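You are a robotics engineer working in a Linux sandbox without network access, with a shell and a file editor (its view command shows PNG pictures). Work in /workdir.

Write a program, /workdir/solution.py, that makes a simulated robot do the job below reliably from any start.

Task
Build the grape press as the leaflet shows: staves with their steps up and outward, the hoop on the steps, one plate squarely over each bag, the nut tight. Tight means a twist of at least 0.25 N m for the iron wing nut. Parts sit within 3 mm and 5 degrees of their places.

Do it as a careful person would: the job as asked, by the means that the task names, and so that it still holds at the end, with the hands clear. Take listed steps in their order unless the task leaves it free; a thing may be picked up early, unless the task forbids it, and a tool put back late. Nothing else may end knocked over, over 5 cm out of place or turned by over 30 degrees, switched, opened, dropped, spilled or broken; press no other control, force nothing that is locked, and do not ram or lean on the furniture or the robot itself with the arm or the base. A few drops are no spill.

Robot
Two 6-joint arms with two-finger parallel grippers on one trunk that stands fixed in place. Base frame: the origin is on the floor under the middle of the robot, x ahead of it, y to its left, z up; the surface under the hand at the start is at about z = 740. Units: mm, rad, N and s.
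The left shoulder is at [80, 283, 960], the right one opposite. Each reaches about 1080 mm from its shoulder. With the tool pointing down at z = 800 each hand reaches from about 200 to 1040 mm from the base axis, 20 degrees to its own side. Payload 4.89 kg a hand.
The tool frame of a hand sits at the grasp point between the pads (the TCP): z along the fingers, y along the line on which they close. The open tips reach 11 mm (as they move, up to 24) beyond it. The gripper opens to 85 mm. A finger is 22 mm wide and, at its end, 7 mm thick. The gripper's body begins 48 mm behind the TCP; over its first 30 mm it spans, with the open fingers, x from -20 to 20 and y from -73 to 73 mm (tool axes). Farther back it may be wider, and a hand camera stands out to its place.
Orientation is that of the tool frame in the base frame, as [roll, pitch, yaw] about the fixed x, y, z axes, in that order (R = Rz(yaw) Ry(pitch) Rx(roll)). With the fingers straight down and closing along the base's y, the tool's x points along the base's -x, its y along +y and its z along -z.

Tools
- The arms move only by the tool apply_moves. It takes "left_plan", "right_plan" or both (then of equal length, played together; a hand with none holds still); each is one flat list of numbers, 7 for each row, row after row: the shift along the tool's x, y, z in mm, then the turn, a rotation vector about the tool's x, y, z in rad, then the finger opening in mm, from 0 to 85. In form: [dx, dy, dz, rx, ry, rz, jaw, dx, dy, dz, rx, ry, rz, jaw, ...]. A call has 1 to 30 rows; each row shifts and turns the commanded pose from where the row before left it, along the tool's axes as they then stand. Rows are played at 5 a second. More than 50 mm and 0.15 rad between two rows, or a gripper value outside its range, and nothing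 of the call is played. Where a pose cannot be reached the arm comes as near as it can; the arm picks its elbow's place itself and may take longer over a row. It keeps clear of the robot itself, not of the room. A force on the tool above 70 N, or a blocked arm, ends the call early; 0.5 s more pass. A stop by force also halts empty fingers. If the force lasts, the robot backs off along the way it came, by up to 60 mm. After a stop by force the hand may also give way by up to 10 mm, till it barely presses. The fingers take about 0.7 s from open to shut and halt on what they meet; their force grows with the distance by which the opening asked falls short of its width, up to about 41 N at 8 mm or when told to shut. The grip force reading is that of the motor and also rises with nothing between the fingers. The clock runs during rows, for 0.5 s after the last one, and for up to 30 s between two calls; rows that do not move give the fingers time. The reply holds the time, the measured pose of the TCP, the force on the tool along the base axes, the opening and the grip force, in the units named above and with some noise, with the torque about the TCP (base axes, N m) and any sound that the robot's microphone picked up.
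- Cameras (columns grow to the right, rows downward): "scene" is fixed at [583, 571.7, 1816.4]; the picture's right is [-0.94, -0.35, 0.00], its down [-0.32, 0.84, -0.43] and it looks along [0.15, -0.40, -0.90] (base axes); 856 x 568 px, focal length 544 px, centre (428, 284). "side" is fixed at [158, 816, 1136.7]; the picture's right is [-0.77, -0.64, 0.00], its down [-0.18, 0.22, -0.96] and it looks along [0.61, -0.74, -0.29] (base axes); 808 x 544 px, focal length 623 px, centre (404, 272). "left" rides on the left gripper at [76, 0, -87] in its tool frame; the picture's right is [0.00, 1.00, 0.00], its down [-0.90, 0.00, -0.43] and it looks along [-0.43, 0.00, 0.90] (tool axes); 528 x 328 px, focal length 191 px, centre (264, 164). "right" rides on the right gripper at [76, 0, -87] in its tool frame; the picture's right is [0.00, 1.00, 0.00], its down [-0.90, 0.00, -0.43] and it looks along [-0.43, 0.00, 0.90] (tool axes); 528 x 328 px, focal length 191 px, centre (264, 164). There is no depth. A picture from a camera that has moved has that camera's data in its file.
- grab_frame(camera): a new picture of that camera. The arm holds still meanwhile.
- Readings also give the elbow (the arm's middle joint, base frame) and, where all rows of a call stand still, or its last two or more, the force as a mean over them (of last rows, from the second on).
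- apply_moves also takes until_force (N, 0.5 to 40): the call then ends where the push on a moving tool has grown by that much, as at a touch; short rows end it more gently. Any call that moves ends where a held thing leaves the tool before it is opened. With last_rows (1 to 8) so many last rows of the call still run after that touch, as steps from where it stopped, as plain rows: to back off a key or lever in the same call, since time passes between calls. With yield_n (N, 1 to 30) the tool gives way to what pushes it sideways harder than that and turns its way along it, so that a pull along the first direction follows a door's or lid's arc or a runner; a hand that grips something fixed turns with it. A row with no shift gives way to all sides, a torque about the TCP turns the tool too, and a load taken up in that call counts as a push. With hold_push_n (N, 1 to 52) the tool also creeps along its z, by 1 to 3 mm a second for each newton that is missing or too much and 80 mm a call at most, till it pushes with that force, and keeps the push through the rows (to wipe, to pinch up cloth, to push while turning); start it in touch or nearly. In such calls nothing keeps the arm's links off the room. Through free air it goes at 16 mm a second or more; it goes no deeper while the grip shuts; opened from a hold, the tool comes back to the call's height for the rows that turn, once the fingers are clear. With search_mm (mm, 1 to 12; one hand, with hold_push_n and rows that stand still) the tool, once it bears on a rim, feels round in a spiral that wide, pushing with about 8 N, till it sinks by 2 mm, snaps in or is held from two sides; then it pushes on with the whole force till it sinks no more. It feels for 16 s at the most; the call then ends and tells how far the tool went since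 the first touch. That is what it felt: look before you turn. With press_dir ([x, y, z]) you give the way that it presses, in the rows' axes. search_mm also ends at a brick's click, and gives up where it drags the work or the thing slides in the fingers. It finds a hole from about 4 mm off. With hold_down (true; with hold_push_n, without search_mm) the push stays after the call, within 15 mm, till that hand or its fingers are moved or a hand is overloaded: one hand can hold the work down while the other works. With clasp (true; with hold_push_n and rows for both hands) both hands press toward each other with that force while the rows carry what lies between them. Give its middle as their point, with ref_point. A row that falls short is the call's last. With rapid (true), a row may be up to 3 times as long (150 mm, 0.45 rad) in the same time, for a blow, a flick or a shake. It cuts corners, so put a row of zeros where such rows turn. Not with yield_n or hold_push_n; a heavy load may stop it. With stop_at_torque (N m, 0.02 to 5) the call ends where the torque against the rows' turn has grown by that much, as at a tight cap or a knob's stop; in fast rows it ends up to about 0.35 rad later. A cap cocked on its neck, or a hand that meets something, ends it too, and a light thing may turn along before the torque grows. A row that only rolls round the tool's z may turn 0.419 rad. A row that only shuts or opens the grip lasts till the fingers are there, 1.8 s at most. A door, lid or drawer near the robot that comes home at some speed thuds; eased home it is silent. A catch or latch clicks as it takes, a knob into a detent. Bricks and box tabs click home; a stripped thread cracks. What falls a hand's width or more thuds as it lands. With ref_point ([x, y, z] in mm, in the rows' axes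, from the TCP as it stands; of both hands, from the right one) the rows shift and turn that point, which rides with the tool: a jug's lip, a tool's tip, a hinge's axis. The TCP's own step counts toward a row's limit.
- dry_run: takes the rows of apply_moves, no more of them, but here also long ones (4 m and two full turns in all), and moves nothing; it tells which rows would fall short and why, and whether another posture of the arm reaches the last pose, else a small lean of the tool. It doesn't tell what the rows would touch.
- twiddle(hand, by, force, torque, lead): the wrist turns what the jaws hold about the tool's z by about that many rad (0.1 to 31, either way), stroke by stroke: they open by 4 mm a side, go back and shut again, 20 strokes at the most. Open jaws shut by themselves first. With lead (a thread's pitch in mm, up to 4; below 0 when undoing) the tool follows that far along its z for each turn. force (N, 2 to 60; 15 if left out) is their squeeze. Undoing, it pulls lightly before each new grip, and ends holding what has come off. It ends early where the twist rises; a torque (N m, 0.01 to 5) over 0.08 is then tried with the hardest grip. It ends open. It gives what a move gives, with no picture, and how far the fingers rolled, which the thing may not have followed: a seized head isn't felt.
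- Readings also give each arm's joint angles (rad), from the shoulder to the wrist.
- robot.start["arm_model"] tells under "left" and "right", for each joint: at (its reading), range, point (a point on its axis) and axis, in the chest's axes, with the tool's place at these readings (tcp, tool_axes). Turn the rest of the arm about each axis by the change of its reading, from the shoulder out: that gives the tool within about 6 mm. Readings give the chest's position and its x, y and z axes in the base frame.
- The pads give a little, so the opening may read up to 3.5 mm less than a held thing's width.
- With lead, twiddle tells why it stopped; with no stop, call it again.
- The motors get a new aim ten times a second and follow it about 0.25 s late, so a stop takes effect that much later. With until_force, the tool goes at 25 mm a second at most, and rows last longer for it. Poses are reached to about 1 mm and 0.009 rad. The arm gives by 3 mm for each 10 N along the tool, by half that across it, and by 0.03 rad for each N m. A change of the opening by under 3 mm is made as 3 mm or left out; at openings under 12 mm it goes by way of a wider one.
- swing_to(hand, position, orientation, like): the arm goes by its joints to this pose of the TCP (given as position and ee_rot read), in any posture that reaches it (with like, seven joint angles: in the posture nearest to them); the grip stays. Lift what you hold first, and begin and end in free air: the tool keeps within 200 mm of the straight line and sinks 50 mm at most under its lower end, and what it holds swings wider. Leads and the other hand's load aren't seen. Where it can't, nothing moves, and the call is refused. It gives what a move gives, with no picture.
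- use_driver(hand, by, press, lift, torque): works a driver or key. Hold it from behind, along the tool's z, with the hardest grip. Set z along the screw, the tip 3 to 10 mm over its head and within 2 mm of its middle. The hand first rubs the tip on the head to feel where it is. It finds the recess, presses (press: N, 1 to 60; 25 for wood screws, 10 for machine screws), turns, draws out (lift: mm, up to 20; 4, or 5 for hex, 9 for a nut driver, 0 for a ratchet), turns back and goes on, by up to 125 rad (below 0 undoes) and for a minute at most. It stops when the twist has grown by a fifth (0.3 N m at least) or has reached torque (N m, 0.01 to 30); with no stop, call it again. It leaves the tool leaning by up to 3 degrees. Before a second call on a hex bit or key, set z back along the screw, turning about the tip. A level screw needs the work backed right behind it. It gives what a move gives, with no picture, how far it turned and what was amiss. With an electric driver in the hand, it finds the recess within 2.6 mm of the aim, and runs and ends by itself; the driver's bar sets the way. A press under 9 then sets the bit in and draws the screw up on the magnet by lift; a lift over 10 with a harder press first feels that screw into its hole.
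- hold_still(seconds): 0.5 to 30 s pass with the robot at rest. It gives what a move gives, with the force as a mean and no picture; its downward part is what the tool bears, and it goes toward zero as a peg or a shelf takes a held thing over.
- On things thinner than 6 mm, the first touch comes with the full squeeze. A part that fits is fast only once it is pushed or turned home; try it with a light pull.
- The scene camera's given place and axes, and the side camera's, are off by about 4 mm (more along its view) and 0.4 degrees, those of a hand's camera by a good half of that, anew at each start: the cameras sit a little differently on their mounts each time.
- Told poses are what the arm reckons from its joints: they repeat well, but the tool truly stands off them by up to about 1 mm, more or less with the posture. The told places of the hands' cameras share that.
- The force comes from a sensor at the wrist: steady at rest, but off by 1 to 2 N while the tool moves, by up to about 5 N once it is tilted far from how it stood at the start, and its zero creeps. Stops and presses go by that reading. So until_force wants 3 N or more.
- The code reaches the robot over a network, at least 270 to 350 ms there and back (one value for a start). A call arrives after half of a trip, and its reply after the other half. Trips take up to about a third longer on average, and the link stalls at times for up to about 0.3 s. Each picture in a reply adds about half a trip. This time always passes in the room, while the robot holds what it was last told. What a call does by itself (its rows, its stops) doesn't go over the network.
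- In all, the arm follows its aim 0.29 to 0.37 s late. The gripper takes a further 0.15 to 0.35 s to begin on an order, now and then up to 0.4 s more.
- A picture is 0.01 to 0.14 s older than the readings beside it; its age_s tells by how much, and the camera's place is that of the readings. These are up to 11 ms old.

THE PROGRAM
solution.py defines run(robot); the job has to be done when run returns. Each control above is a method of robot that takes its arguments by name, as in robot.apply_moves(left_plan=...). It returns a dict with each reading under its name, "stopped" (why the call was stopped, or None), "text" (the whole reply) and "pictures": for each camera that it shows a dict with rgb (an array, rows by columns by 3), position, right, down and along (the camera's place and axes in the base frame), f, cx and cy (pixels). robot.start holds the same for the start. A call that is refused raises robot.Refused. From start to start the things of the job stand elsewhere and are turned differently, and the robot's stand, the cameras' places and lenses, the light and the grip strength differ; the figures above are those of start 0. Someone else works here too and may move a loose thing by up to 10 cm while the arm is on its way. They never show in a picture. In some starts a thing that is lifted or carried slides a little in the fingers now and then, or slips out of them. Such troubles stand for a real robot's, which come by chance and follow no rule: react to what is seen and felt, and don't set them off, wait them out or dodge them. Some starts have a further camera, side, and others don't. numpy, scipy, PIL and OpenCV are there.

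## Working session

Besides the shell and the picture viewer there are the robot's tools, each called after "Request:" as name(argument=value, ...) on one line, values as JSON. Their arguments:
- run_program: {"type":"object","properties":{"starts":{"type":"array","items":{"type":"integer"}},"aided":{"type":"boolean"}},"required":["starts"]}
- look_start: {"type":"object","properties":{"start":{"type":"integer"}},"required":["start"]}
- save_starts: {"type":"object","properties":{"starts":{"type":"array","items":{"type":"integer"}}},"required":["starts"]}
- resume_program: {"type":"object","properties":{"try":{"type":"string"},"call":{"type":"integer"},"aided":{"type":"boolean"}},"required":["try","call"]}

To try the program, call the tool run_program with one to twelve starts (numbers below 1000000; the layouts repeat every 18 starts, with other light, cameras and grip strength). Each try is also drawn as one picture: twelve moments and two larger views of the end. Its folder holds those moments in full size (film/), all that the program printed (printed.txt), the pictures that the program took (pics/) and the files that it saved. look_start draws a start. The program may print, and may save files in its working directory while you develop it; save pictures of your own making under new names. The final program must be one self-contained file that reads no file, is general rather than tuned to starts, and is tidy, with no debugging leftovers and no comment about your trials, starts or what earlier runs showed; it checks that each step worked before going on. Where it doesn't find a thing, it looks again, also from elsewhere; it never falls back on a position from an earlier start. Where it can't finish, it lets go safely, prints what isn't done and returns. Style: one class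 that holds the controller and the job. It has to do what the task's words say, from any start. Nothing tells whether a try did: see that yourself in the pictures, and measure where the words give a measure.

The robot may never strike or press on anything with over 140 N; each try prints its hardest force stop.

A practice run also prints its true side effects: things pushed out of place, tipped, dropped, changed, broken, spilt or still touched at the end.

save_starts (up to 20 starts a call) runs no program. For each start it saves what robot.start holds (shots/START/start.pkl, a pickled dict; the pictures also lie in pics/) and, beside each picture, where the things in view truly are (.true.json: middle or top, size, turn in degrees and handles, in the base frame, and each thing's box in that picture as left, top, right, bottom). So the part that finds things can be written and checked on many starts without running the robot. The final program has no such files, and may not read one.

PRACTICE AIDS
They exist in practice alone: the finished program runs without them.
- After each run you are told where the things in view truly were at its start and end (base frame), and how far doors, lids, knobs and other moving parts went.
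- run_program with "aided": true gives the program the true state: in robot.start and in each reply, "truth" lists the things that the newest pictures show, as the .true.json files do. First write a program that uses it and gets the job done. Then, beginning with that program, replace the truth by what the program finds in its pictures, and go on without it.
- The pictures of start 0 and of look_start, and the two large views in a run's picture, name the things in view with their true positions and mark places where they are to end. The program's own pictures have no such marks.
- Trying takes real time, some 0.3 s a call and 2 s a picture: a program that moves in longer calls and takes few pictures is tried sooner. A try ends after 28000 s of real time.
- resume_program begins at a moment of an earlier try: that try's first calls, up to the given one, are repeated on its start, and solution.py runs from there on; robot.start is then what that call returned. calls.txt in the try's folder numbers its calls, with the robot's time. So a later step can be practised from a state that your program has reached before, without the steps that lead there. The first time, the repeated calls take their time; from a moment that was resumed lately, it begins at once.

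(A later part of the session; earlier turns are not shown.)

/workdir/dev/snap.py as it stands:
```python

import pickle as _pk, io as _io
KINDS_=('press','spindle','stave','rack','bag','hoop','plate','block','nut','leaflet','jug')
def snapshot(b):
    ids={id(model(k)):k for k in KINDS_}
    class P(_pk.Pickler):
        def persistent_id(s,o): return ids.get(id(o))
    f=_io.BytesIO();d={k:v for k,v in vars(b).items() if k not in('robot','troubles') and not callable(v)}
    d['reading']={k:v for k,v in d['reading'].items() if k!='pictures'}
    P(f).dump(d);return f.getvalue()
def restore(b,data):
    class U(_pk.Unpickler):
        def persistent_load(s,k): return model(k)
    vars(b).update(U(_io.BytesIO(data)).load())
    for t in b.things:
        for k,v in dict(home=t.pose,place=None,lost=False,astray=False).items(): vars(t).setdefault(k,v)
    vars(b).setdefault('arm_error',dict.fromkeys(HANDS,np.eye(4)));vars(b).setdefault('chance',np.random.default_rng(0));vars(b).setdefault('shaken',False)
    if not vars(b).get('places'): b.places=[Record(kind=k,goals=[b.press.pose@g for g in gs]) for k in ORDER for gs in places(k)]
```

```bash
cd /workdir && wc -l src/* && cat build.sh && cat src/e_job.py
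```

```text
  252 src/a_shapes.py
  358 src/b_vision.py
  163 src/c_arm.py
  214 src/d_grips.py
  719 src/e_job.py
 1706 total
#!/bin/bash
# ./build.sh [final | extra dev files]
cd /workdir
if [ "$1" = final ]; then cat src/*.py | grep -v '#D$' > solution.py; else cat src/*.py dev/snap.py dev/hook.py "$@" > solution.py; fi
python -m py_compile solution.py && wc -l solution.py


# ---------------------------------------------------------------- the job

# Where a hand looks from: ahead of the press, to its own side, over the table, and its yaw.
SURVEY_POSES = ((-60, 430, 370, 0), (-10, 190, 370, 0), (-60, 0, 235, 1.0), (-60, 0, 235, -1.7),
                (-60, 0, 235, -2.95), (-60, 0, 150, -0.3))
SWEEP_POSES = ((-100, 400, 270, 0), (60, 430, 300, 0), (60, 200, 300, 0), (-100, 180, 270, 0))


class PressBuilder:
    """Drives the two arms and builds the press; a step that fails raises RuntimeError."""

    def __init__(self, robot):
        self.robot, self.reading = robot, dict(robot.start)
        self.arm_error = dict.fromkeys(HANDS, np.eye(4))
        self.aim = {hand: self.tool(hand) for hand in HANDS}
        self.jaw = dict.fromkeys(HANDS, 85)
        self.camera_error, self.table = {}, None
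        self.mount = {hand: inv(self.tool(hand)) @ make_view(robot.start["pictures"][hand]).told
                      for hand in HANDS}
        self.things, self.press, self.places, self.shaken = [], None, [], False
        self.move, self.load = None, None
        self.troubles, self.chance = (RuntimeError, robot.Refused), np.random.default_rng(0)

    # ------------------------------------------------------------ moving

    def tool(self, hand):
        turn = Rotation.from_euler("xyz", self.reading[hand + "_ee_rot"])
        return self.arm_error[hand] @ frame(self.reading[hand + "_position"], turn.as_rotvec())

    def play(self, hand, poses, **options):
        """Moves through the poses, a row each; tells why it stopped early, if it did."""
        for first in range(0, len(poses), 30):
            rows = []
            for pose in poses[first:first + 30]:
                step = inv(self.aim[hand]) @ pose
                rows += [*step[:3, 3], *turn_of(step), self.jaw[hand]]
                self.aim[hand] = pose
            plan = {hand + "_plan": [float(value) for value in rows]}
            self.reading.update(self.robot.apply_moves(**plan, **options))
            stopped = self.reading["stopped"]
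            if stopped or "hold_push_n" in options:
                self.resume(hand)
            if self.load:
                self.check_load(stopped)
            if stopped:
                return stopped
        return None

    def check_load(self, stopped):
        load = self.load
        load.thing.pose = self.tool(load.hand) @ load.offset
        width = self.reading[load.hand + "_gripper_width"]
        if width < 1 or "left the tool" in (stopped or ""):
            self.load = None
            points = apply(load.thing.pose, load.thing.shape.cloud)
            fall = points[:, 2] - relief(self.others(load.thing))[0][map_cells(points)]
            load.thing.pose = lifted(load.thing.pose, -max(fall.min(), 0))
            raise RuntimeError(f"the {load.thing.kind} slipped out of the fingers")
        if abs(width - load.held_width) > 2.5:
            load.held_width = width
            raise RuntimeError(f"the {load.thing.kind} shifted in the fingers")

    def resume(self, hand):
        """Brings the tracked aim, which rows only shift, in line with where the hand rests."""
        off = inv(self.aim[hand]) @ self.tool(hand)
        shift, turn = off[:3, 3], turn_of(off)
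        self.aim[hand] = self.aim[hand] @ frame(shift * (1 if norm(shift) > 1.2 else 0.5),
                                                turn * (1 if norm(turn) > 0.014 else 0.2))

    def line(self, hand, goal, speed=20.0, **options):
        """Moves straight to the goal, by at most speed mm a row."""
        start = self.aim[hand]
        distance, angle = gap(start, goal)
        count = int(max(distance / speed, angle / 0.1) * 1.4) + 1
        shares = np.arange(1, count + 1) / count
        shares -= 0.06 * np.sin(2 * PI * shares)
        return self.play(hand, [blend(start, goal, share) for share in shares] + [goal], **options)

    def set_jaw(self, hand, opening):
        self.jaw[hand] = opening
        self.play(hand, [self.aim[hand]])
        return self.reading[hand + "_gripper_width"]

    def others(self, *left_out):
        return [thing for thing in self.things if all(thing is not other for other in left_out)]

    def known(self, *left_out):
        return [thing for thing in self.others(*left_out) if not thing.lost]

    def travel(self, hand, goal):
        """Goes to the goal on a clear way, with what the hand holds."""
        load = self.load if self.load and self.load.hand == hand else None
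        cloud = gripper(load.width if load else self.jaw[hand]).cloud
        if load:
            sunk = inv(goal) @ lifted(goal, -PARTS[load.thing.kind].sag) @ load.offset
            held = thinned(load.thing.shape.cloud, 4)
            cloud = np.vstack([cloud, apply(load.offset, held[::2]), apply(sunk, held)])

        def risk(tools):
            if not load:
                return np.zeros(1)
            middles = (tools @ load.offset)[:, :3] @ (*load.thing.shape.middle, 1)
            beyond = (middles[:, :2] @ self.table[:, :2].T + self.table[:, 2]).max(axis=1)
            return (1 + 3 * ramp(beyond, -60, 20)) * ramp(middles[:, 2] - TABLE, 40, 240)

        layers = relief(self.others(load.thing) if load else self.things)
        legs = route(hand, self.aim[hand], goal, layers, cloud, risk)
        if legs is None:
            raise RuntimeError("there is no clear way for the arm")
        for leg in legs:
            poses = paced(hand, leg, 36 if load else 45)
            stopped = self.play(hand, poses + poses[-1:] * (leg is legs[-1]))
            if stopped:
                raise RuntimeError(f"the arm was stopped: {stopped}")
        self.resume(hand)

    def park(self, hand):
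        rest = pointing_down((430, 480 * SIDE[hand], TABLE + 370))
        if gap(self.aim[hand], rest)[0] > 5:
            self.travel(hand, rest)

    # ------------------------------------------------------------ looking

    def view_of(self, camera, picture):
        """A picture with its camera's true place, and with the robot masked out."""
        view = make_view(picture)
        view.camera = camera
        for hand in HANDS:
            solids = gripper(int(np.clip(self.reading[hand + "_gripper_width"], 0, 85))).solids
            tool = self.tool(hand)
            if hand == camera:
                view.tool, view.told = tool, tool @ self.mount[hand]
                view.pose = view.told @ self.camera_error.get(hand, np.eye(4))
                mask_out(view, view.free, [apply(tool, solid) for solid in solids[:12]],
                         2 if hand in self.camera_error else 5)
            else:
                balls = postures(hand, joints_for(hand, [tool])[0])[1][0]
                mask_out(view, view.free, [apply(tool, solid) for solid in solids]
                         + [ball + 68 * BALL for ball in balls], 3)
        return view

    def look(self, camera):
        return self.view_of(camera, self.robot.grab_frame(camera=camera)["pictures"][camera])

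    def look_from(self, hand, pose):
        self.park(HANDS[hand == "left"])
        self.travel(hand, pose)
        return self.look(hand)

    def sweep(self, turn):
        """Views of the whole table by both hands, which are turned by that angle."""
        layers, views = relief(self.things), []
        for hand in HANDS:
            side, self.jaw[hand] = SIDE[hand], 85
            poses = [pointing_down(self.press.pose[:3, 3] + (ahead, aside * side, height), turn * side)
                     for ahead, aside, height, _ in SWEEP_POSES]
            views += [self.look_from(hand, pose) for pose, margin
                      in zip(poses, tool_room(hand, np.array(poses), layers, gripper(85).cloud))
                      if margin >= 20]
        self.park("right")
        return views + [self.look("scene")]

    def look_round(self, spot, turn):
        """Views of a spot from up to four sides, by the hand that sees it best."""
        layers, plans = relief(self.things), []
        around = spot + 30 * BALL[BALL[:, 2] > -0.3]
        for hand in HANDS:
            merit, poses = 0.1 * (SIDE[hand] * spot[1] > 0), []
            for side in circle(4) + turn:
                leans, aways, offs = box((-0.3, -0.1, 0.1, 0.35), (150, 210), (0, -0.5, 0.5)).T
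                tools = np.array([pointing_down(spot, side + off) @ frame(turn=(0, lean, 0))
                                  @ frame((36, 0, -away)) for lean, away, off in zip(leans, aways, offs)])
                merits = 0.5 - leans / 2 - aways / 600 - np.abs(offs) / 5
                fine = np.flatnonzero((tool_room(hand, tools, layers, gripper(85).cloud) >= 32)
                                      & (tools[:, 2, 3] > spot[2] + 120))
                for index in fine:
                    eye = (tools[index] @ self.mount[hand])[:3, 3]
                    merits[index] += in_sight(eye, around, self.things).mean()
                if len(fine):
                    merit += merits[fine].max()
                    poses.append(tools[fine[merits[fine].argmax()]])
            poses.sort(key=lambda pose: joints_for(hand, [pose])[0][0, 5])
            plans.append((merit, hand, poses))
        _, hand, poses = max(plans, key=lambda plan: plan[0])
        self.jaw[hand] = 85
        return [self.look_from(hand, pose) for pose in poses]

    def missing(self, kind):
        return PARTS[kind].count - sum(thing.kind == kind for thing in self.things)

    def bounds(self):
        middle = self.press.pose[:2, 3]
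        return middle - (230, 640), middle + (520, 640)

    def find(self, kind, views):
        """Adds the missing things of a kind that the views show."""
        part, found = PARTS[kind], []
        rest = [unexplained(view, self.things) for view in views]
        for score, pose in search(rest, model(kind), np.eye(4), part.cuts, *self.bounds(), part.yaws,
                                  part.count + 2):
            hand = "left" if pose[1, 3] > self.press.pose[1, 3] else "right"
            near = [view for view in views if view.camera == hand]
            for turn in (0, PI) if kind == "rack" and score > 0.5 else (0,):
                group = [make_thing(kind, pose @ yawed(turn))]
                for slot in range(6) if kind == "rack" and score > 0.5 else ():
                    group.append(make_thing(
                        "stave", group[0].pose @ frame(((slot - 2.5) * RACK_PITCH, 0, RACK_FLOOR))))
                    group[-1].rack = group[0]
                play = (8, 8, 0, 0, 0, 0.15 * (len(part.yaws) > 1))
                found.append((score + fit_pose(near, group, self.things, play).share, group))
        print("find", kind, [round(m, 2) for m, _ in sorted(found, key=lambda item: -item[0])])  #D
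        for merit, group in sorted(found, key=lambda item: -item[0]):
            if merit > part.merit and self.missing(kind) and all(
                    gap(group[0].pose, thing.pose)[0] > 30 for thing in self.things):
                self.things += group

    def survey(self):
        """Finds the press, calibrates both hand cameras on it, and finds all other things."""
        views = [self.view_of(*item) for item in self.robot.start["pictures"].items()]
        _, pose = search(views, model("rim"), np.eye(4), [57], (450, -350), (1050, 350), [0])[0]
        middle = pose[:3, 3]
        fixed = [make_thing("press", pose), make_thing("spindle", pose)]
        clutter = make_thing("clutter", pose)
        self.press, self.things = fixed[0], fixed + [clutter]
        views = [view for view in views if view.camera not in HANDS]
        for hand in HANDS:
            side = SIDE[hand]
            poses = [pointing_down(middle + (ahead, aside * side, height), yaw * side)
                     for ahead, aside, height, yaw in SURVEY_POSES]
            own = [self.look_from(hand, pose) for pose in poses]
            before = self.press.pose
            pose = search(own, model("rim"), np.eye(4), [57], middle[:2] - 150,
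                          middle[:2] + 150, [0])[0][1]
            for thing in fixed:
                thing.pose = pose
            self.camera_error[hand] = calibrate(own, fixed)
            fit = fit_pose(own, fixed, [], [0] * 6, reaches=[1.5])
            print("calibrated", hand, round(fit.share, 2), self.press.pose[:2, 3], yaw_of(self.press.pose), self.camera_error[hand][:3, 3])  #D
            if fit.share < 0.4:
                raise RuntimeError("the press is not to be made out")
            if hand != HANDS[0]:
                # Both arms must agree on where the press is.
                self.arm_error[hand] = error = frame((before - self.press.pose)[:3, 3])
                self.aim[hand] = error @ self.aim[hand]
                for item in own + fixed:
                    item.pose = error @ item.pose
            views += own
        self.park("right")
        views.append(self.look("scene"))
        for turn in (0.5, -0.5, None):
            self.things = self.others(clutter)
            for kind in filter(self.missing, (kind for kind in PARTS if PARTS[kind].count)):
                self.find(kind, views)
            if turn is None or not any(self.missing(kind) > 0 for kind in PARTS):
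                break
            self.things.append(clutter)
            views = self.sweep(turn)
        unseen = [kind for kind in ("rack", *ORDER) if self.missing(kind) > 0]
        if unseen:
            raise RuntimeError(f"no {unseen[0]} is to be seen")
        feet = np.vstack([apply(thing.pose, thing.shape.cloud)[:, :2] for thing in self.things])
        self.table = ConvexHull(feet).equations
        self.places = [Record(kind=kind, goals=[self.press.pose @ goal for goal in goals])
                       for kind in ORDER for goals in places(kind)]

    def with_staves(self, rack):
        return [rack] + [thing for thing in self.things if thing.rack is rack]

    def confirm(self, view, thing):
        """Corrects a resting thing's pose from a close view; tells whether it is there."""
        group, views, play = [thing], [view], (3, 3, 0, 0, 0, 0.06 * (thing.kind != "block"))
        if thing.rack:
            group = self.with_staves(thing.rack)
        if tilt_of(thing.pose) > 0.01:
            views, play = thing.views + views, (2, 2, 2, 0.04, 0.04, 0.04)
        before = [member.pose for member in group]
        tries = [(np.eye(4), play, FINE, 0.03), (np.eye(4), play, WIDE, 0)]
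        tries += [(frame(3.5 * yawed(angle)[:3, 0]), play, FINE, 0) for angle in circle(4)]
        best_fit(views, group, self.known(*group), tries)
        fit = fit_pose([view], [thing], self.known(thing), [0] * 6, reaches=[1.5])
< truncated lines 295-428 >
        if in_way:
            loose = [max(in_way, key=lambda thing: middle_of(thing)[2])]
            loose[0].place = None
        for batch in [[thing] for thing in loose if thing.astray] or [loose]:
            moves = []
            for thing in () if in_way else batch:
                if len(moves) < 3 and tilt_of(thing.pose) < 0.35:
                    layers = relief(self.others(thing))
                    move = transfer(takings(grips(thing.kind), thing, thing.pose, layers), thing,
                                    thing.pose, place.goals, layers)
                    if move:
                        move.final = True
                        moves.append(move)
            if moves:
                return min(moves, key=lambda move: move.cost)
            for thing in batch:
                layers = relief(self.others(thing))
                families = takings(grips(thing.kind) + spare_grips(thing.kind), thing, thing.pose, layers)
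                move = families and self.relay(thing, families, layers)
                if move:
                    return move
        loose[0].lost = True
        raise RuntimeError(f"no grip takes the {loose[0].kind} any further")

    def hoist(self):
        """Lifts the load straight up till it hangs free."""
        hand, thing = self.load.hand, self.load.thing
        rise = headroom(thing, thing.pose, relief(self.others(thing)))
        self.line(hand, lifted(self.aim[hand], LIFT), 10)
        if rise > LIFT + 2:
            self.line(hand, lifted(self.aim[hand], rise - LIFT))

    def pick(self, move):
        hand, thing, back = move.hand, move.thing, frame((0, 0, -BACK_OFF))
        self.jaw[hand] = min(move.opening + SPARE, 85)
        if not self.confirm(self.look_from(hand, thing.pose @ move.grip @ back), thing):
            raise RuntimeError(f"the {thing.kind} is not where it was")
        tool = thing.pose @ move.grip
        self.line(hand, tool @ back @ frame((0, 0, 8)))
        self.move = move
        if self.line(hand, tool, until_force=8):
            raise RuntimeError(f"the fingers met something on the way to the {thing.kind}")
        move.held_width = self.set_jaw(hand, 0)
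        if not max(move.width - 5, 1) < move.held_width < move.width + (3 if move.final else 6):
            raise RuntimeError(f"the fingers did not close on the {thing.kind}")
        move.offset = inv(self.tool(hand)) @ thing.pose
        move.offset[1, 3] = inv(move.grip)[1, 3]
        self.load, thing.rack, thing.views, thing.astray = move, None, [], True
        self.hoist()

    def inspect_load(self, view):
        """Corrects how the held thing sits between the pads; tells whether it was made out."""
        load = self.load
        thing = load.thing
        thing.pose = taken = view.tool @ load.offset
        pads = view.tool @ frame((0, 0, finger_tip(load.width) - 8))
        firm, slack = (0.4, 0.03, 0.6, 0.0005, 0.01, 0.002), (3, 0.2, 3, 0.02, 0.08, 0.04)
        tries = [(frame((0, 0, -drop)), firm, FINE, 0.04 * (drop == 0)) for drop in range(0, 18, 3)]
        # The camera looks along a held stave, and tells little of it.
        trust, turns = (0.6, ()) if thing.kind == "stave" else (1, np.arange(-8, 9) * 0.08)
        tries += [(about(pads, (0, 0, drop), (0, turn, 0)), slack, NEAR, -0.06)
                  for turn in turns for drop in (0, 6)]
        fit = best_fit([view], [thing], self.known(thing), tries, pads)
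        d = inv(pads) @ thing.pose @ inv(load.offset) @ inv(view.tool) @ pads  #D
        print("inspect", thing.kind, round(fit.share, 2), round(fit.seen), d[:3, 3], np.degrees(turn_of(d)), " ".join(f"{q.merit*100:.0f}" for q in fit.fits[:6]), round(max(q.merit for q in fit.fits[-7:]), 2))  #D
        if fit.share > 0.4:
            load.offset = inv(view.tool) @ blend(taken, thing.pose, trust)
        thing.pose = view.tool @ load.offset
        return fit.share > 0.4

    def press_shift(self, view):
        """How far the press is seen to stand from where it is known to be."""
        group = [make_thing(thing.kind, thing.pose) for thing in self.things[:2]]
        fit_pose([view], group, self.things[2:], (0.15, 0.15, 0, 0, 0, 0), reaches=(2.5, 1.5))
        return group[0].pose @ inv(self.press.pose)

    def seat(self):
        """Carries the held part over its place in the press and lowers it into it."""
        load = self.load
        hand, kind = load.hand, load.thing.kind
        low = 29 if kind == "hoop" else load.rise - 2
        for _ in range(4):
            over = lifted(load.goal, load.rise) @ inv(load.offset)
            if not joints_for(hand, [over, lifted(over, -load.rise)])[1].all():
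                break
            if gap(self.aim[hand], over)[0] > 4 or gap(self.aim[hand], over)[1] > 0.05:
                self.travel(hand, over)
            view, before = self.look(hand), load.offset
            if not self.inspect_load(view):
                raise RuntimeError(f"the {kind} has slid in the fingers")
            if gap(before, load.offset)[1] > 0.06:
                continue
            goal = self.press_shift(view) @ load.goal
            tool = goal @ inv(load.offset)
            self.line(hand, lifted(tool, low), 30)
            miss = frame((goal - self.tool(hand) @ load.offset)[:3, 3] * (0.7, 0.7, 0))
            self.play(hand, [miss @ self.aim[hand]])
            self.line(hand, miss @ lifted(tool, -10), until_force=13 if kind == "stave" else 8)
            height = (self.tool(hand) - tool)[2, 3]
            print("seat height", round(height, 2), "end", (inv(goal) @ self.tool(hand) @ load.offset)[:3, 3])  #D
            if height < 5:
                load.thing.pose = goal
                return
            self.line(hand, lifted(tool, load.rise))
            if kind == "hoop":
                break
        raise RuntimeError(f"the {kind} does not go into its place")

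    def set_down(self):
        """Carries the held thing over its spot on the table and lowers it till it stands."""
        load = self.load
        tool = load.goal @ inv(load.offset)
        self.travel(load.hand, lifted(tool, load.rise))
        self.line(load.hand, lifted(tool, -10), until_force=5)
        load.thing.pose = load.goal

    def release(self):
        """Opens the hand that is at a thing, and takes it clear."""
        move, self.move, self.load = self.move, None, None
        hand, layers = move.hand, relief(self.others(move.thing))
        self.set_jaw(hand, max(move.opening, self.jaw[hand]))
        ways = [self.aim[hand] @ frame((0, 0, -BACK_OFF)), lifted(self.aim[hand], BACK_OFF),
                self.aim[hand] @ frame((0, 0, -BACK_OFF / 2))]
        margins = tool_room(hand, np.array(ways), layers, gripper(self.jaw[hand]).cloud)
        self.line(hand, ways[np.minimum(margins, 2).argmax()])

    def unload(self):
        """Frees the hand after a step went wrong; what it still holds goes onto the table."""
        load = self.load
        if load:
            layers = relief(self.others(load.thing))
            if headroom(load.thing, load.thing.pose, layers, 0) > 5:
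                self.hoist()
            self.inspect_load(self.look(load.hand))
            held = Record(hand=load.hand, width=load.width, opening=load.opening,
                          poses=np.array([inv(load.offset)]), costs=np.zeros(1))
            way = self.relay(load.thing, [held], layers)
            if not way:
                raise RuntimeError(f"there is no place to put the {load.thing.kind} down")
            load.goal, load.rise = way.goal, way.rise + 20
            self.set_down()
        self.release()

    def carry_out(self, move):
        """Makes a move; the thing counts as lost till it is seen where it was meant to go."""
        thing = move.thing
        print("MOVE", thing.kind, move.hand, thing.pose[:3, 3], move.goal[:3, 3], "w", move.width, "grip", move.grip[:3, 3], move.grip[:3, 2], "cam", move.grip[:3, 0], "cost", round(move.cost, 2), round(move.rise), move.final)  #D
        thing.lost, last = True, len(self.open_places("stave")) == 1
        self.pick(move)
        if move.final:
            self.seat()
        else:
            self.set_down()
        self.release()
        self.shaken = last or thing.kind == "hoop"
        if self.confirm(self.look(move.hand), thing):
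            thing.lost = move.final and not self.note_place(thing, 1.9)

    def open_places(self, *kinds):
        return [place for place in self.places if place.kind in kinds
                and all(thing.place is not place for thing in self.things)]

    def note_place(self, thing, tolerance):
        """Tells whether a part sits in an open place, and notes it."""
        for place in self.open_places(thing.kind):
            for goal in place.goals:
                if sits_at(thing, goal, tolerance):
                    thing.place = place
                    if thing.kind == "stave":
                        thing.pose = goal
                    return True
        return False

    def assemble(self):
        """Fills the places in their order, and mends what goes wrong on the way."""
        fewest, patience = np.inf, 0
        while True:
            left = self.open_places(*ORDER)
            if len(left) < fewest:
                fewest, patience = len(left), 30
            patience -= 1
            if patience < 0:
                raise RuntimeError("the work makes no headway")
            lost = [thing for thing in self.things if thing.lost]
            try:
                if self.move:
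                    self.shaken = True
                    self.unload()
                elif lost:
                    self.locate(max(lost, key=lambda thing: ORDER.index(thing.kind)))
                elif self.shaken and self.open_places("stave", "hoop", "plate")[1:]:
                    self.review()
                elif left:
                    self.carry_out(self.choose(left[0]))
                else:
                    return
            except self.troubles as trouble:
                print(f"Trying again, as {trouble}.")
                patience -= 1

    # ------------------------------------------------------------ the nut

    def screw(self, hand, angle, step, **options):
        """Turns the hand by the angle, by at most step a row, and follows the thread."""
        parts = np.linspace(0, angle, int(angle / step) + 2)[1:]
        self.play(hand, [self.aim[hand] @ frame((0, 0, PITCH * part / (2 * PI)), (0, 0, part))
                         for part in parts], **options)

    def stroke(self, hand, nut, tool):
        """Grips the nut and turns it by up to half a turn; tells the twist that it reached."""
        def spin():
            return joints_for(hand, [self.aim[hand]])[0][0, 5]

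        def twist():
            return self.reading[hand + "_wrist_torque"][2] - at_rest

        self.line(hand, lifted(tool, 30))
        self.move = Record(hand=hand, thing=nut, opening=42)
        if self.line(hand, tool, until_force=6):
            raise RuntimeError("the fingers met something on the way to the nut")
        at_rest = self.reading[hand + "_wrist_torque"][2]
        if not 27 < self.set_jaw(hand, 0) < 35:
            raise RuntimeError("the fingers did not close on the nut")
        offset, height = inv(self.tool(hand)) @ nut.pose, nut.pose[2, 3] - TABLE
        if height > NUT_LOOSE - 1.5:
            self.line(hand, lifted(tool, -1.5))
        end = max(spin() - PI, -SPIN_LIMIT)
        step, limit = (0.4, 0.3) if height > NUT_TIGHT + 2.5 else (0.11, 0.15)
        self.screw(hand, spin() - end, step, stop_at_torque=limit)
        print("twist", round(twist(), 2), "spin", round(spin(), 2))  #D
        while spin() > end + 0.02 and twist() < TWIST:
            self.screw(hand, min(0.07, spin() - end), 0.04)
            print("twist", round(twist(), 2), "spin", round(spin(), 2))  #D
        turned = self.tool(hand) @ offset
        nut.pose = frame((*nut.pose[:2, 3], turned[2, 3]), (0, 0, yaw_of(turned)))
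        return twist()

    def tighten(self, nut):
        """Turns the nut down the spindle till it is tight on the block."""
        grip = pointing_down((0, 0, 7 + finger_tip(32)), PI / 2)
        over = pointing_down(self.press.pose[:3, 3] + (0, 0, NUT_LOOSE + 80))
        hand = max(HANDS, key=lambda hand: joints_for(hand, [over])[0][0, 2])
        nut.pose = frame((*self.press.pose[:2, 3], nut.pose[2, 3]), (0, 0, yaw_of(nut.pose)))

        def wound_back():
            tools = [nut.pose @ yawed(turn) @ grip for turn in (0, PI)]
            joints, fine = joints_for(hand, tools)
            return tools[np.where(fine, joints[:, 5], -PI).argmax()]

        twist = 0.0
        for _ in range(26):
            self.jaw[hand] = 42
            view = self.look_from(hand, lifted(wound_back(), 38))
            tries = [(about(nut.pose, turn=(0, 0, turn)), (0, 0, 2, 0, 0, 0.2), NEAR, 0)
                     for turn in circle(20)[:10]]
            fit = best_fit([view], [nut], self.others(nut), tries, nut.pose)
            print("nut", round(fit.share, 2), round(nut.pose[2, 3] - TABLE, 2), round(np.degrees(yaw_of(nut.pose))))  #D
            if twist >= TWIST and nut.pose[2, 3] < TABLE + NUT_TIGHT + 2:
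                return
            try:
                if gap(self.aim[hand], wound_back())[1] > 0.3:
                    self.travel(hand, lifted(wound_back(), 38))
                twist = self.stroke(hand, nut, wound_back())
            except self.troubles as trouble:
                print(f"Trying again, as {trouble}.")
            if self.move:
                self.release()
        raise RuntimeError("the nut is not tight")

    # ------------------------------------------------------------ the whole job

    def withdraw(self):
        """Puts down what a hand still holds, and takes both hands clear."""
        with suppress(*self.troubles):
            if self.load:
                self.unload()
        with suppress(*self.troubles):
            if self.load:
                hand = self.load.hand
                self.line(hand, lifted(self.aim[hand], TABLE - self.aim[hand][2, 3]), until_force=5)
        with suppress(*self.troubles):
            if self.move:
                self.release()
        for hand in HANDS:
            with suppress(*self.troubles):
                self.park(hand)

    def build(self):
        try:
            self.survey()
            self.assemble()
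            self.tighten(next(thing for thing in self.things if thing.kind == "nut"))
            print("The press is built and the nut is tight.")
        except self.troubles as trouble:
            left = Counter(place.kind for place in self.open_places(*ORDER))
            print(f"Stopped, as {trouble}. Not done:",
                  *(f"placing {count} x {kind}," for kind, count in left.items()),
                  "tightening the nut." if self.places else "the whole job.")
        self.withdraw()


def run(robot):
    PressBuilder(robot).build()
```

```bash
cd /workdir && sed -n 258,400p src/e_job.py
```

```text
            self.things.append(clutter)
            views = self.sweep(turn)
        unseen = [kind for kind in ("rack", *ORDER) if self.missing(kind) > 0]
        if unseen:
            raise RuntimeError(f"no {unseen[0]} is to be seen")
        feet = np.vstack([apply(thing.pose, thing.shape.cloud)[:, :2] for thing in self.things])
        self.table = ConvexHull(feet).equations
        self.places = [Record(kind=kind, goals=[self.press.pose @ goal for goal in goals])
                       for kind in ORDER for goals in places(kind)]

    def with_staves(self, rack):
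        return [rack] + [thing for thing in self.things if thing.rack is rack]

    def confirm(self, view, thing):
        """Corrects a resting thing's pose from a close view; tells whether it is there."""
        group, views, play = [thing], [view], (3, 3, 0, 0, 0, 0.06 * (thing.kind != "block"))
        if thing.rack:
            group = self.with_staves(thing.rack)
        if tilt_of(thing.pose) > 0.01:
            views, play = thing.views + views, (2, 2, 2, 0.04, 0.04, 0.04)
        before = [member.pose for member in group]
        tries = [(np.eye(4), play, FINE, 0.03), (np.eye(4), play, WIDE, 0)]
        tries += [(frame(3.5 * yawed(angle)[:3, 0]), play, FINE, 0) for angle in circle(4)]
        best_fit(views, group, self.known(*group), tries)
        fit = fit_pose([view], [thing], self.known(thing), [0] * 6, reaches=[1.5])
        print("confirm", thing.kind, round(fit.share, 2), round(fit.merit, 2), round(fit.seen), np.round(gap(before[0], group[0].pose), 3))  #D
        if fit.share < 0.45:
            for member, pose in zip(group, before):
                member.pose = pose
        return fit.share >= 0.45

    def identify(self, thing, views, guesses):
        """Fits the thing from each guess of (score, pose); keeps the best and tells its share."""
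        play = (4, 4, 4, 0.1, 0.1, 0.1)
        tries = [(pose @ inv(thing.pose), play, NEAR, score / 3) for score, pose in guesses]
        fit = best_fit(views, [thing], self.known(thing), tries)
        for f, (score, _) in sorted(zip(fit.fits, guesses), key=lambda f: -f[0].merit)[:4]: print("   guess", np.round([score, f.share, f.merit, f.seen], 2), apply(f.poses[0], thing.shape.middle).round(1), f.poses[0][:3, 2], f.poses[0][:3, 0])  #D
        middle, back = thing.pose @ frame(thing.shape.middle), inv(thing.pose)
        flips = [about(middle, turn=turn) for turn in (np.zeros(3), *PI * np.eye(3))]
        tries = [(flip @ about(middle, turn=(0, 0, roll)), play, NEAR, 0) for flip in flips
                 for roll in (0, -0.7, 0.7)] + [(np.eye(4), play, FINE, 0.01)]
        tries += [(pose @ back, (4, 4, 0, 0, 0, 0.1), WIDE, 0.05)
                  for flip in flips for pose in lying_poses(thing, flip @ thing.pose)]
        fit = best_fit(views, [thing], self.known(thing), tries)
        print("   flips", " ".join(f"{f.merit * 100:.0f}" for f in fit.fits))  #D
        if thing.kind in ("bag", "hoop") and thing.pose[2, 2] < 0:
            middle = frame(thing.shape.middle * (0, 0, 1))
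            thing.pose = thing.pose @ middle @ frame(turn=(PI, 0, 0)) @ inv(middle)
        if tilt_of(thing.pose) < 0.05:
            level = frame(middle_of(thing)) @ yawed(yaw_of(thing.pose)) @ frame(-thing.shape.middle)
            thing.pose = grounded(thing.shape, level) if level[2, 3] < TABLE + 3 else level
        return fit.share

    def follow_rack(self, rack, views):
        """Finds a rack again, with the staves in it, where it may have been moved."""
        group, part, play = self.with_staves(rack), PARTS["rack"], (8, 8, 0, 0, 0, 0.15)
        rest = [unexplained(view, self.known(*group)) for view in views]
        found = search(rest, rack.shape, np.eye(4), part.cuts, rack.pose[:2, 3] - 280,
                       rack.pose[:2, 3] + 280, part.yaws, 2)
        tries = [(pose @ yawed(turn) @ inv(rack.pose), play, WIDE, 0)
                 for _, pose in found for turn in (0, PI)]
        best_fit(views, group, self.known(*group), tries + [(np.eye(4), play, FINE, 0.03)])

    def locate(self, thing):
        """Finds a thing again, however it lies: round where it was, else all over the table."""
        for turn in np.arange(4) * 0.6 + self.chance.uniform(-0.4, 0.4):
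            spot = middle_of(thing)
            spot[2] = min(relief(self.known())[2][map_cells(spot)] + 10, TABLE + 130)
            views = self.look_round(spot, turn)
            if thing.rack:
                self.follow_rack(thing.rack, views)
                spot, thing.rack = middle_of(thing), None
            hints = [thing.pose] + [goal for place in self.open_places(thing.kind)
                                    for goal in place.goals[:2] if gap(goal, thing.pose)[0] < 60]
            low, high = (*(spot[:2] - 180), TABLE), (*(spot[:2] + 180), TABLE + 220)
            guesses = hunt(views, thing.shape, self.known(), low, high, 2.5)
            share = self.identify(thing, views, guesses + [(0.5, pose) for pose in hints])
            print("locate", thing.kind, round(share, 2), middle_of(thing), thing.pose[:3, 2], thing.pose[:3, 0], "spot", spot)  #D
            if share > 0.5 and norm((middle_of(thing) - spot)[:2]) < 110:
                thing.views, thing.lost, thing.astray = views, False, True
                self.note_place(thing, 2.4)
                return
            if share < 0.4:
                thing.pose = grounded(thing.shape, hints[0])
                views, (low, high) = self.sweep(turn - 0.5), self.bounds()
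                self.identify(thing, views, hunt(views, thing.shape, self.known(),
                                                 (*low, TABLE), (*high, TABLE + 130), 4.0))
        raise RuntimeError(f"the {thing.kind} is nowhere to be seen")

    def review(self):
        """Looks whether the staves in the press still stand as they should."""
        staves = [thing for thing in self.things if thing.kind == "stave" and thing.place]
        views = staves and self.look_round(self.press.pose[:3, 3] + (0, 0, 100), PI / 4)
        for stave in staves:
            goal = stave.pose
            tries = [(np.eye(4), (0.5, 0.5, 0.3, 0.005, 0.01, 0.01), FINE, 0.08)]
            tries += [(about(goal, (0, 0, 3), (aside, out, 0)), (2, 2, 2, 0.05, 0.05, 0.05), NEAR, 0)
                      for aside in (-0.1, 0, 0.1) for out in (-0.12, 0, 0.1, 0.2, 0.35)]
            fit = best_fit(views, [stave], self.known(stave), tries, goal)
            print("review", round(fit.share, 2), round(fit.seen), np.round([fit.fits[0].share, fit.fits[0].merit, fit.merit], 2), np.round(gap(goal, stave.pose), 3))  #D
            if fit.share > 0.35 and sits_at(stave, goal, 3.0):
                stave.pose = goal
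            else:
                stave.place, stave.lost = None, True
        self.shaken = False

    # ------------------------------------------------------------ picking and placing

    def free_spots(self, thing, layers):
        """Spots on the table with room for the thing, those near it and the press first."""
        middle, outline = self.press.pose[:3, 3], thing.shape.cloud - thing.shape.middle
        reach = max(norm(outline[:, :2], axis=1).max(), 30)
        spots = middle + box(range(-200, 301, 20), range(-560, 561, 20), [0])
        disc = lathe([(radius, 32) for radius in np.linspace(0, reach, 6)], circle(16))
        inside = (spots[:, :2] @ self.table[:, :2].T + self.table[:, 2]).max(axis=1) < -reach - 25
        spots = spots[inside & (room(layers, spots[:, None] + disc) >= 32)]
        spots = spots[np.argsort(norm(spots - middle, axis=1) + norm(spots - (450, 0, TABLE), axis=1)
                                 + 2 * norm(spots - middle_of(thing), axis=1))]
        chosen = []
        for spot in spots:
            if all(norm(spot - other) > 70 for other in chosen):
                chosen.append(spot)
        return chosen[:12] + [apply(thing.home, thing.shape.middle * (1, 1, 0))]

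    def relay(self, thing, families, layers):
        """A move to a spot on the table from which the thing's place is easier to reach, or None.

        The thing is set upright or, where no grip turns it that far, let go at a tilt.
        """
        best, spots = None, self.free_spots(thing, layers)
        goals = self.open_places(thing.kind)[0].goals
        for tilt in (0, 0.5, 1.0):
            if best or tilt > max(tilt_of(thing.pose) - 0.7, 0):
                break
            for count, spot in enumerate(spots):
                if best and best.cost < 50 and count >= 3:
                    break
                for yaw, axis in itertools.product(circle(12), circle(4 if tilt else 1)):
                    rest = (frame(spot, (0, 0, yaw + yaw_of(thing.home)))
                            @ frame(turn=tilt * yawed(axis)[:3, 0]))
                    rest = grounded(thing.shape, rest @ frame(-thing.shape.middle))
                    under = layers[2][map_cells(apply(rest, thing.shape.cloud))]
                    first = under.max() < TABLE + 7 and transfer(families, thing, thing.pose,
```

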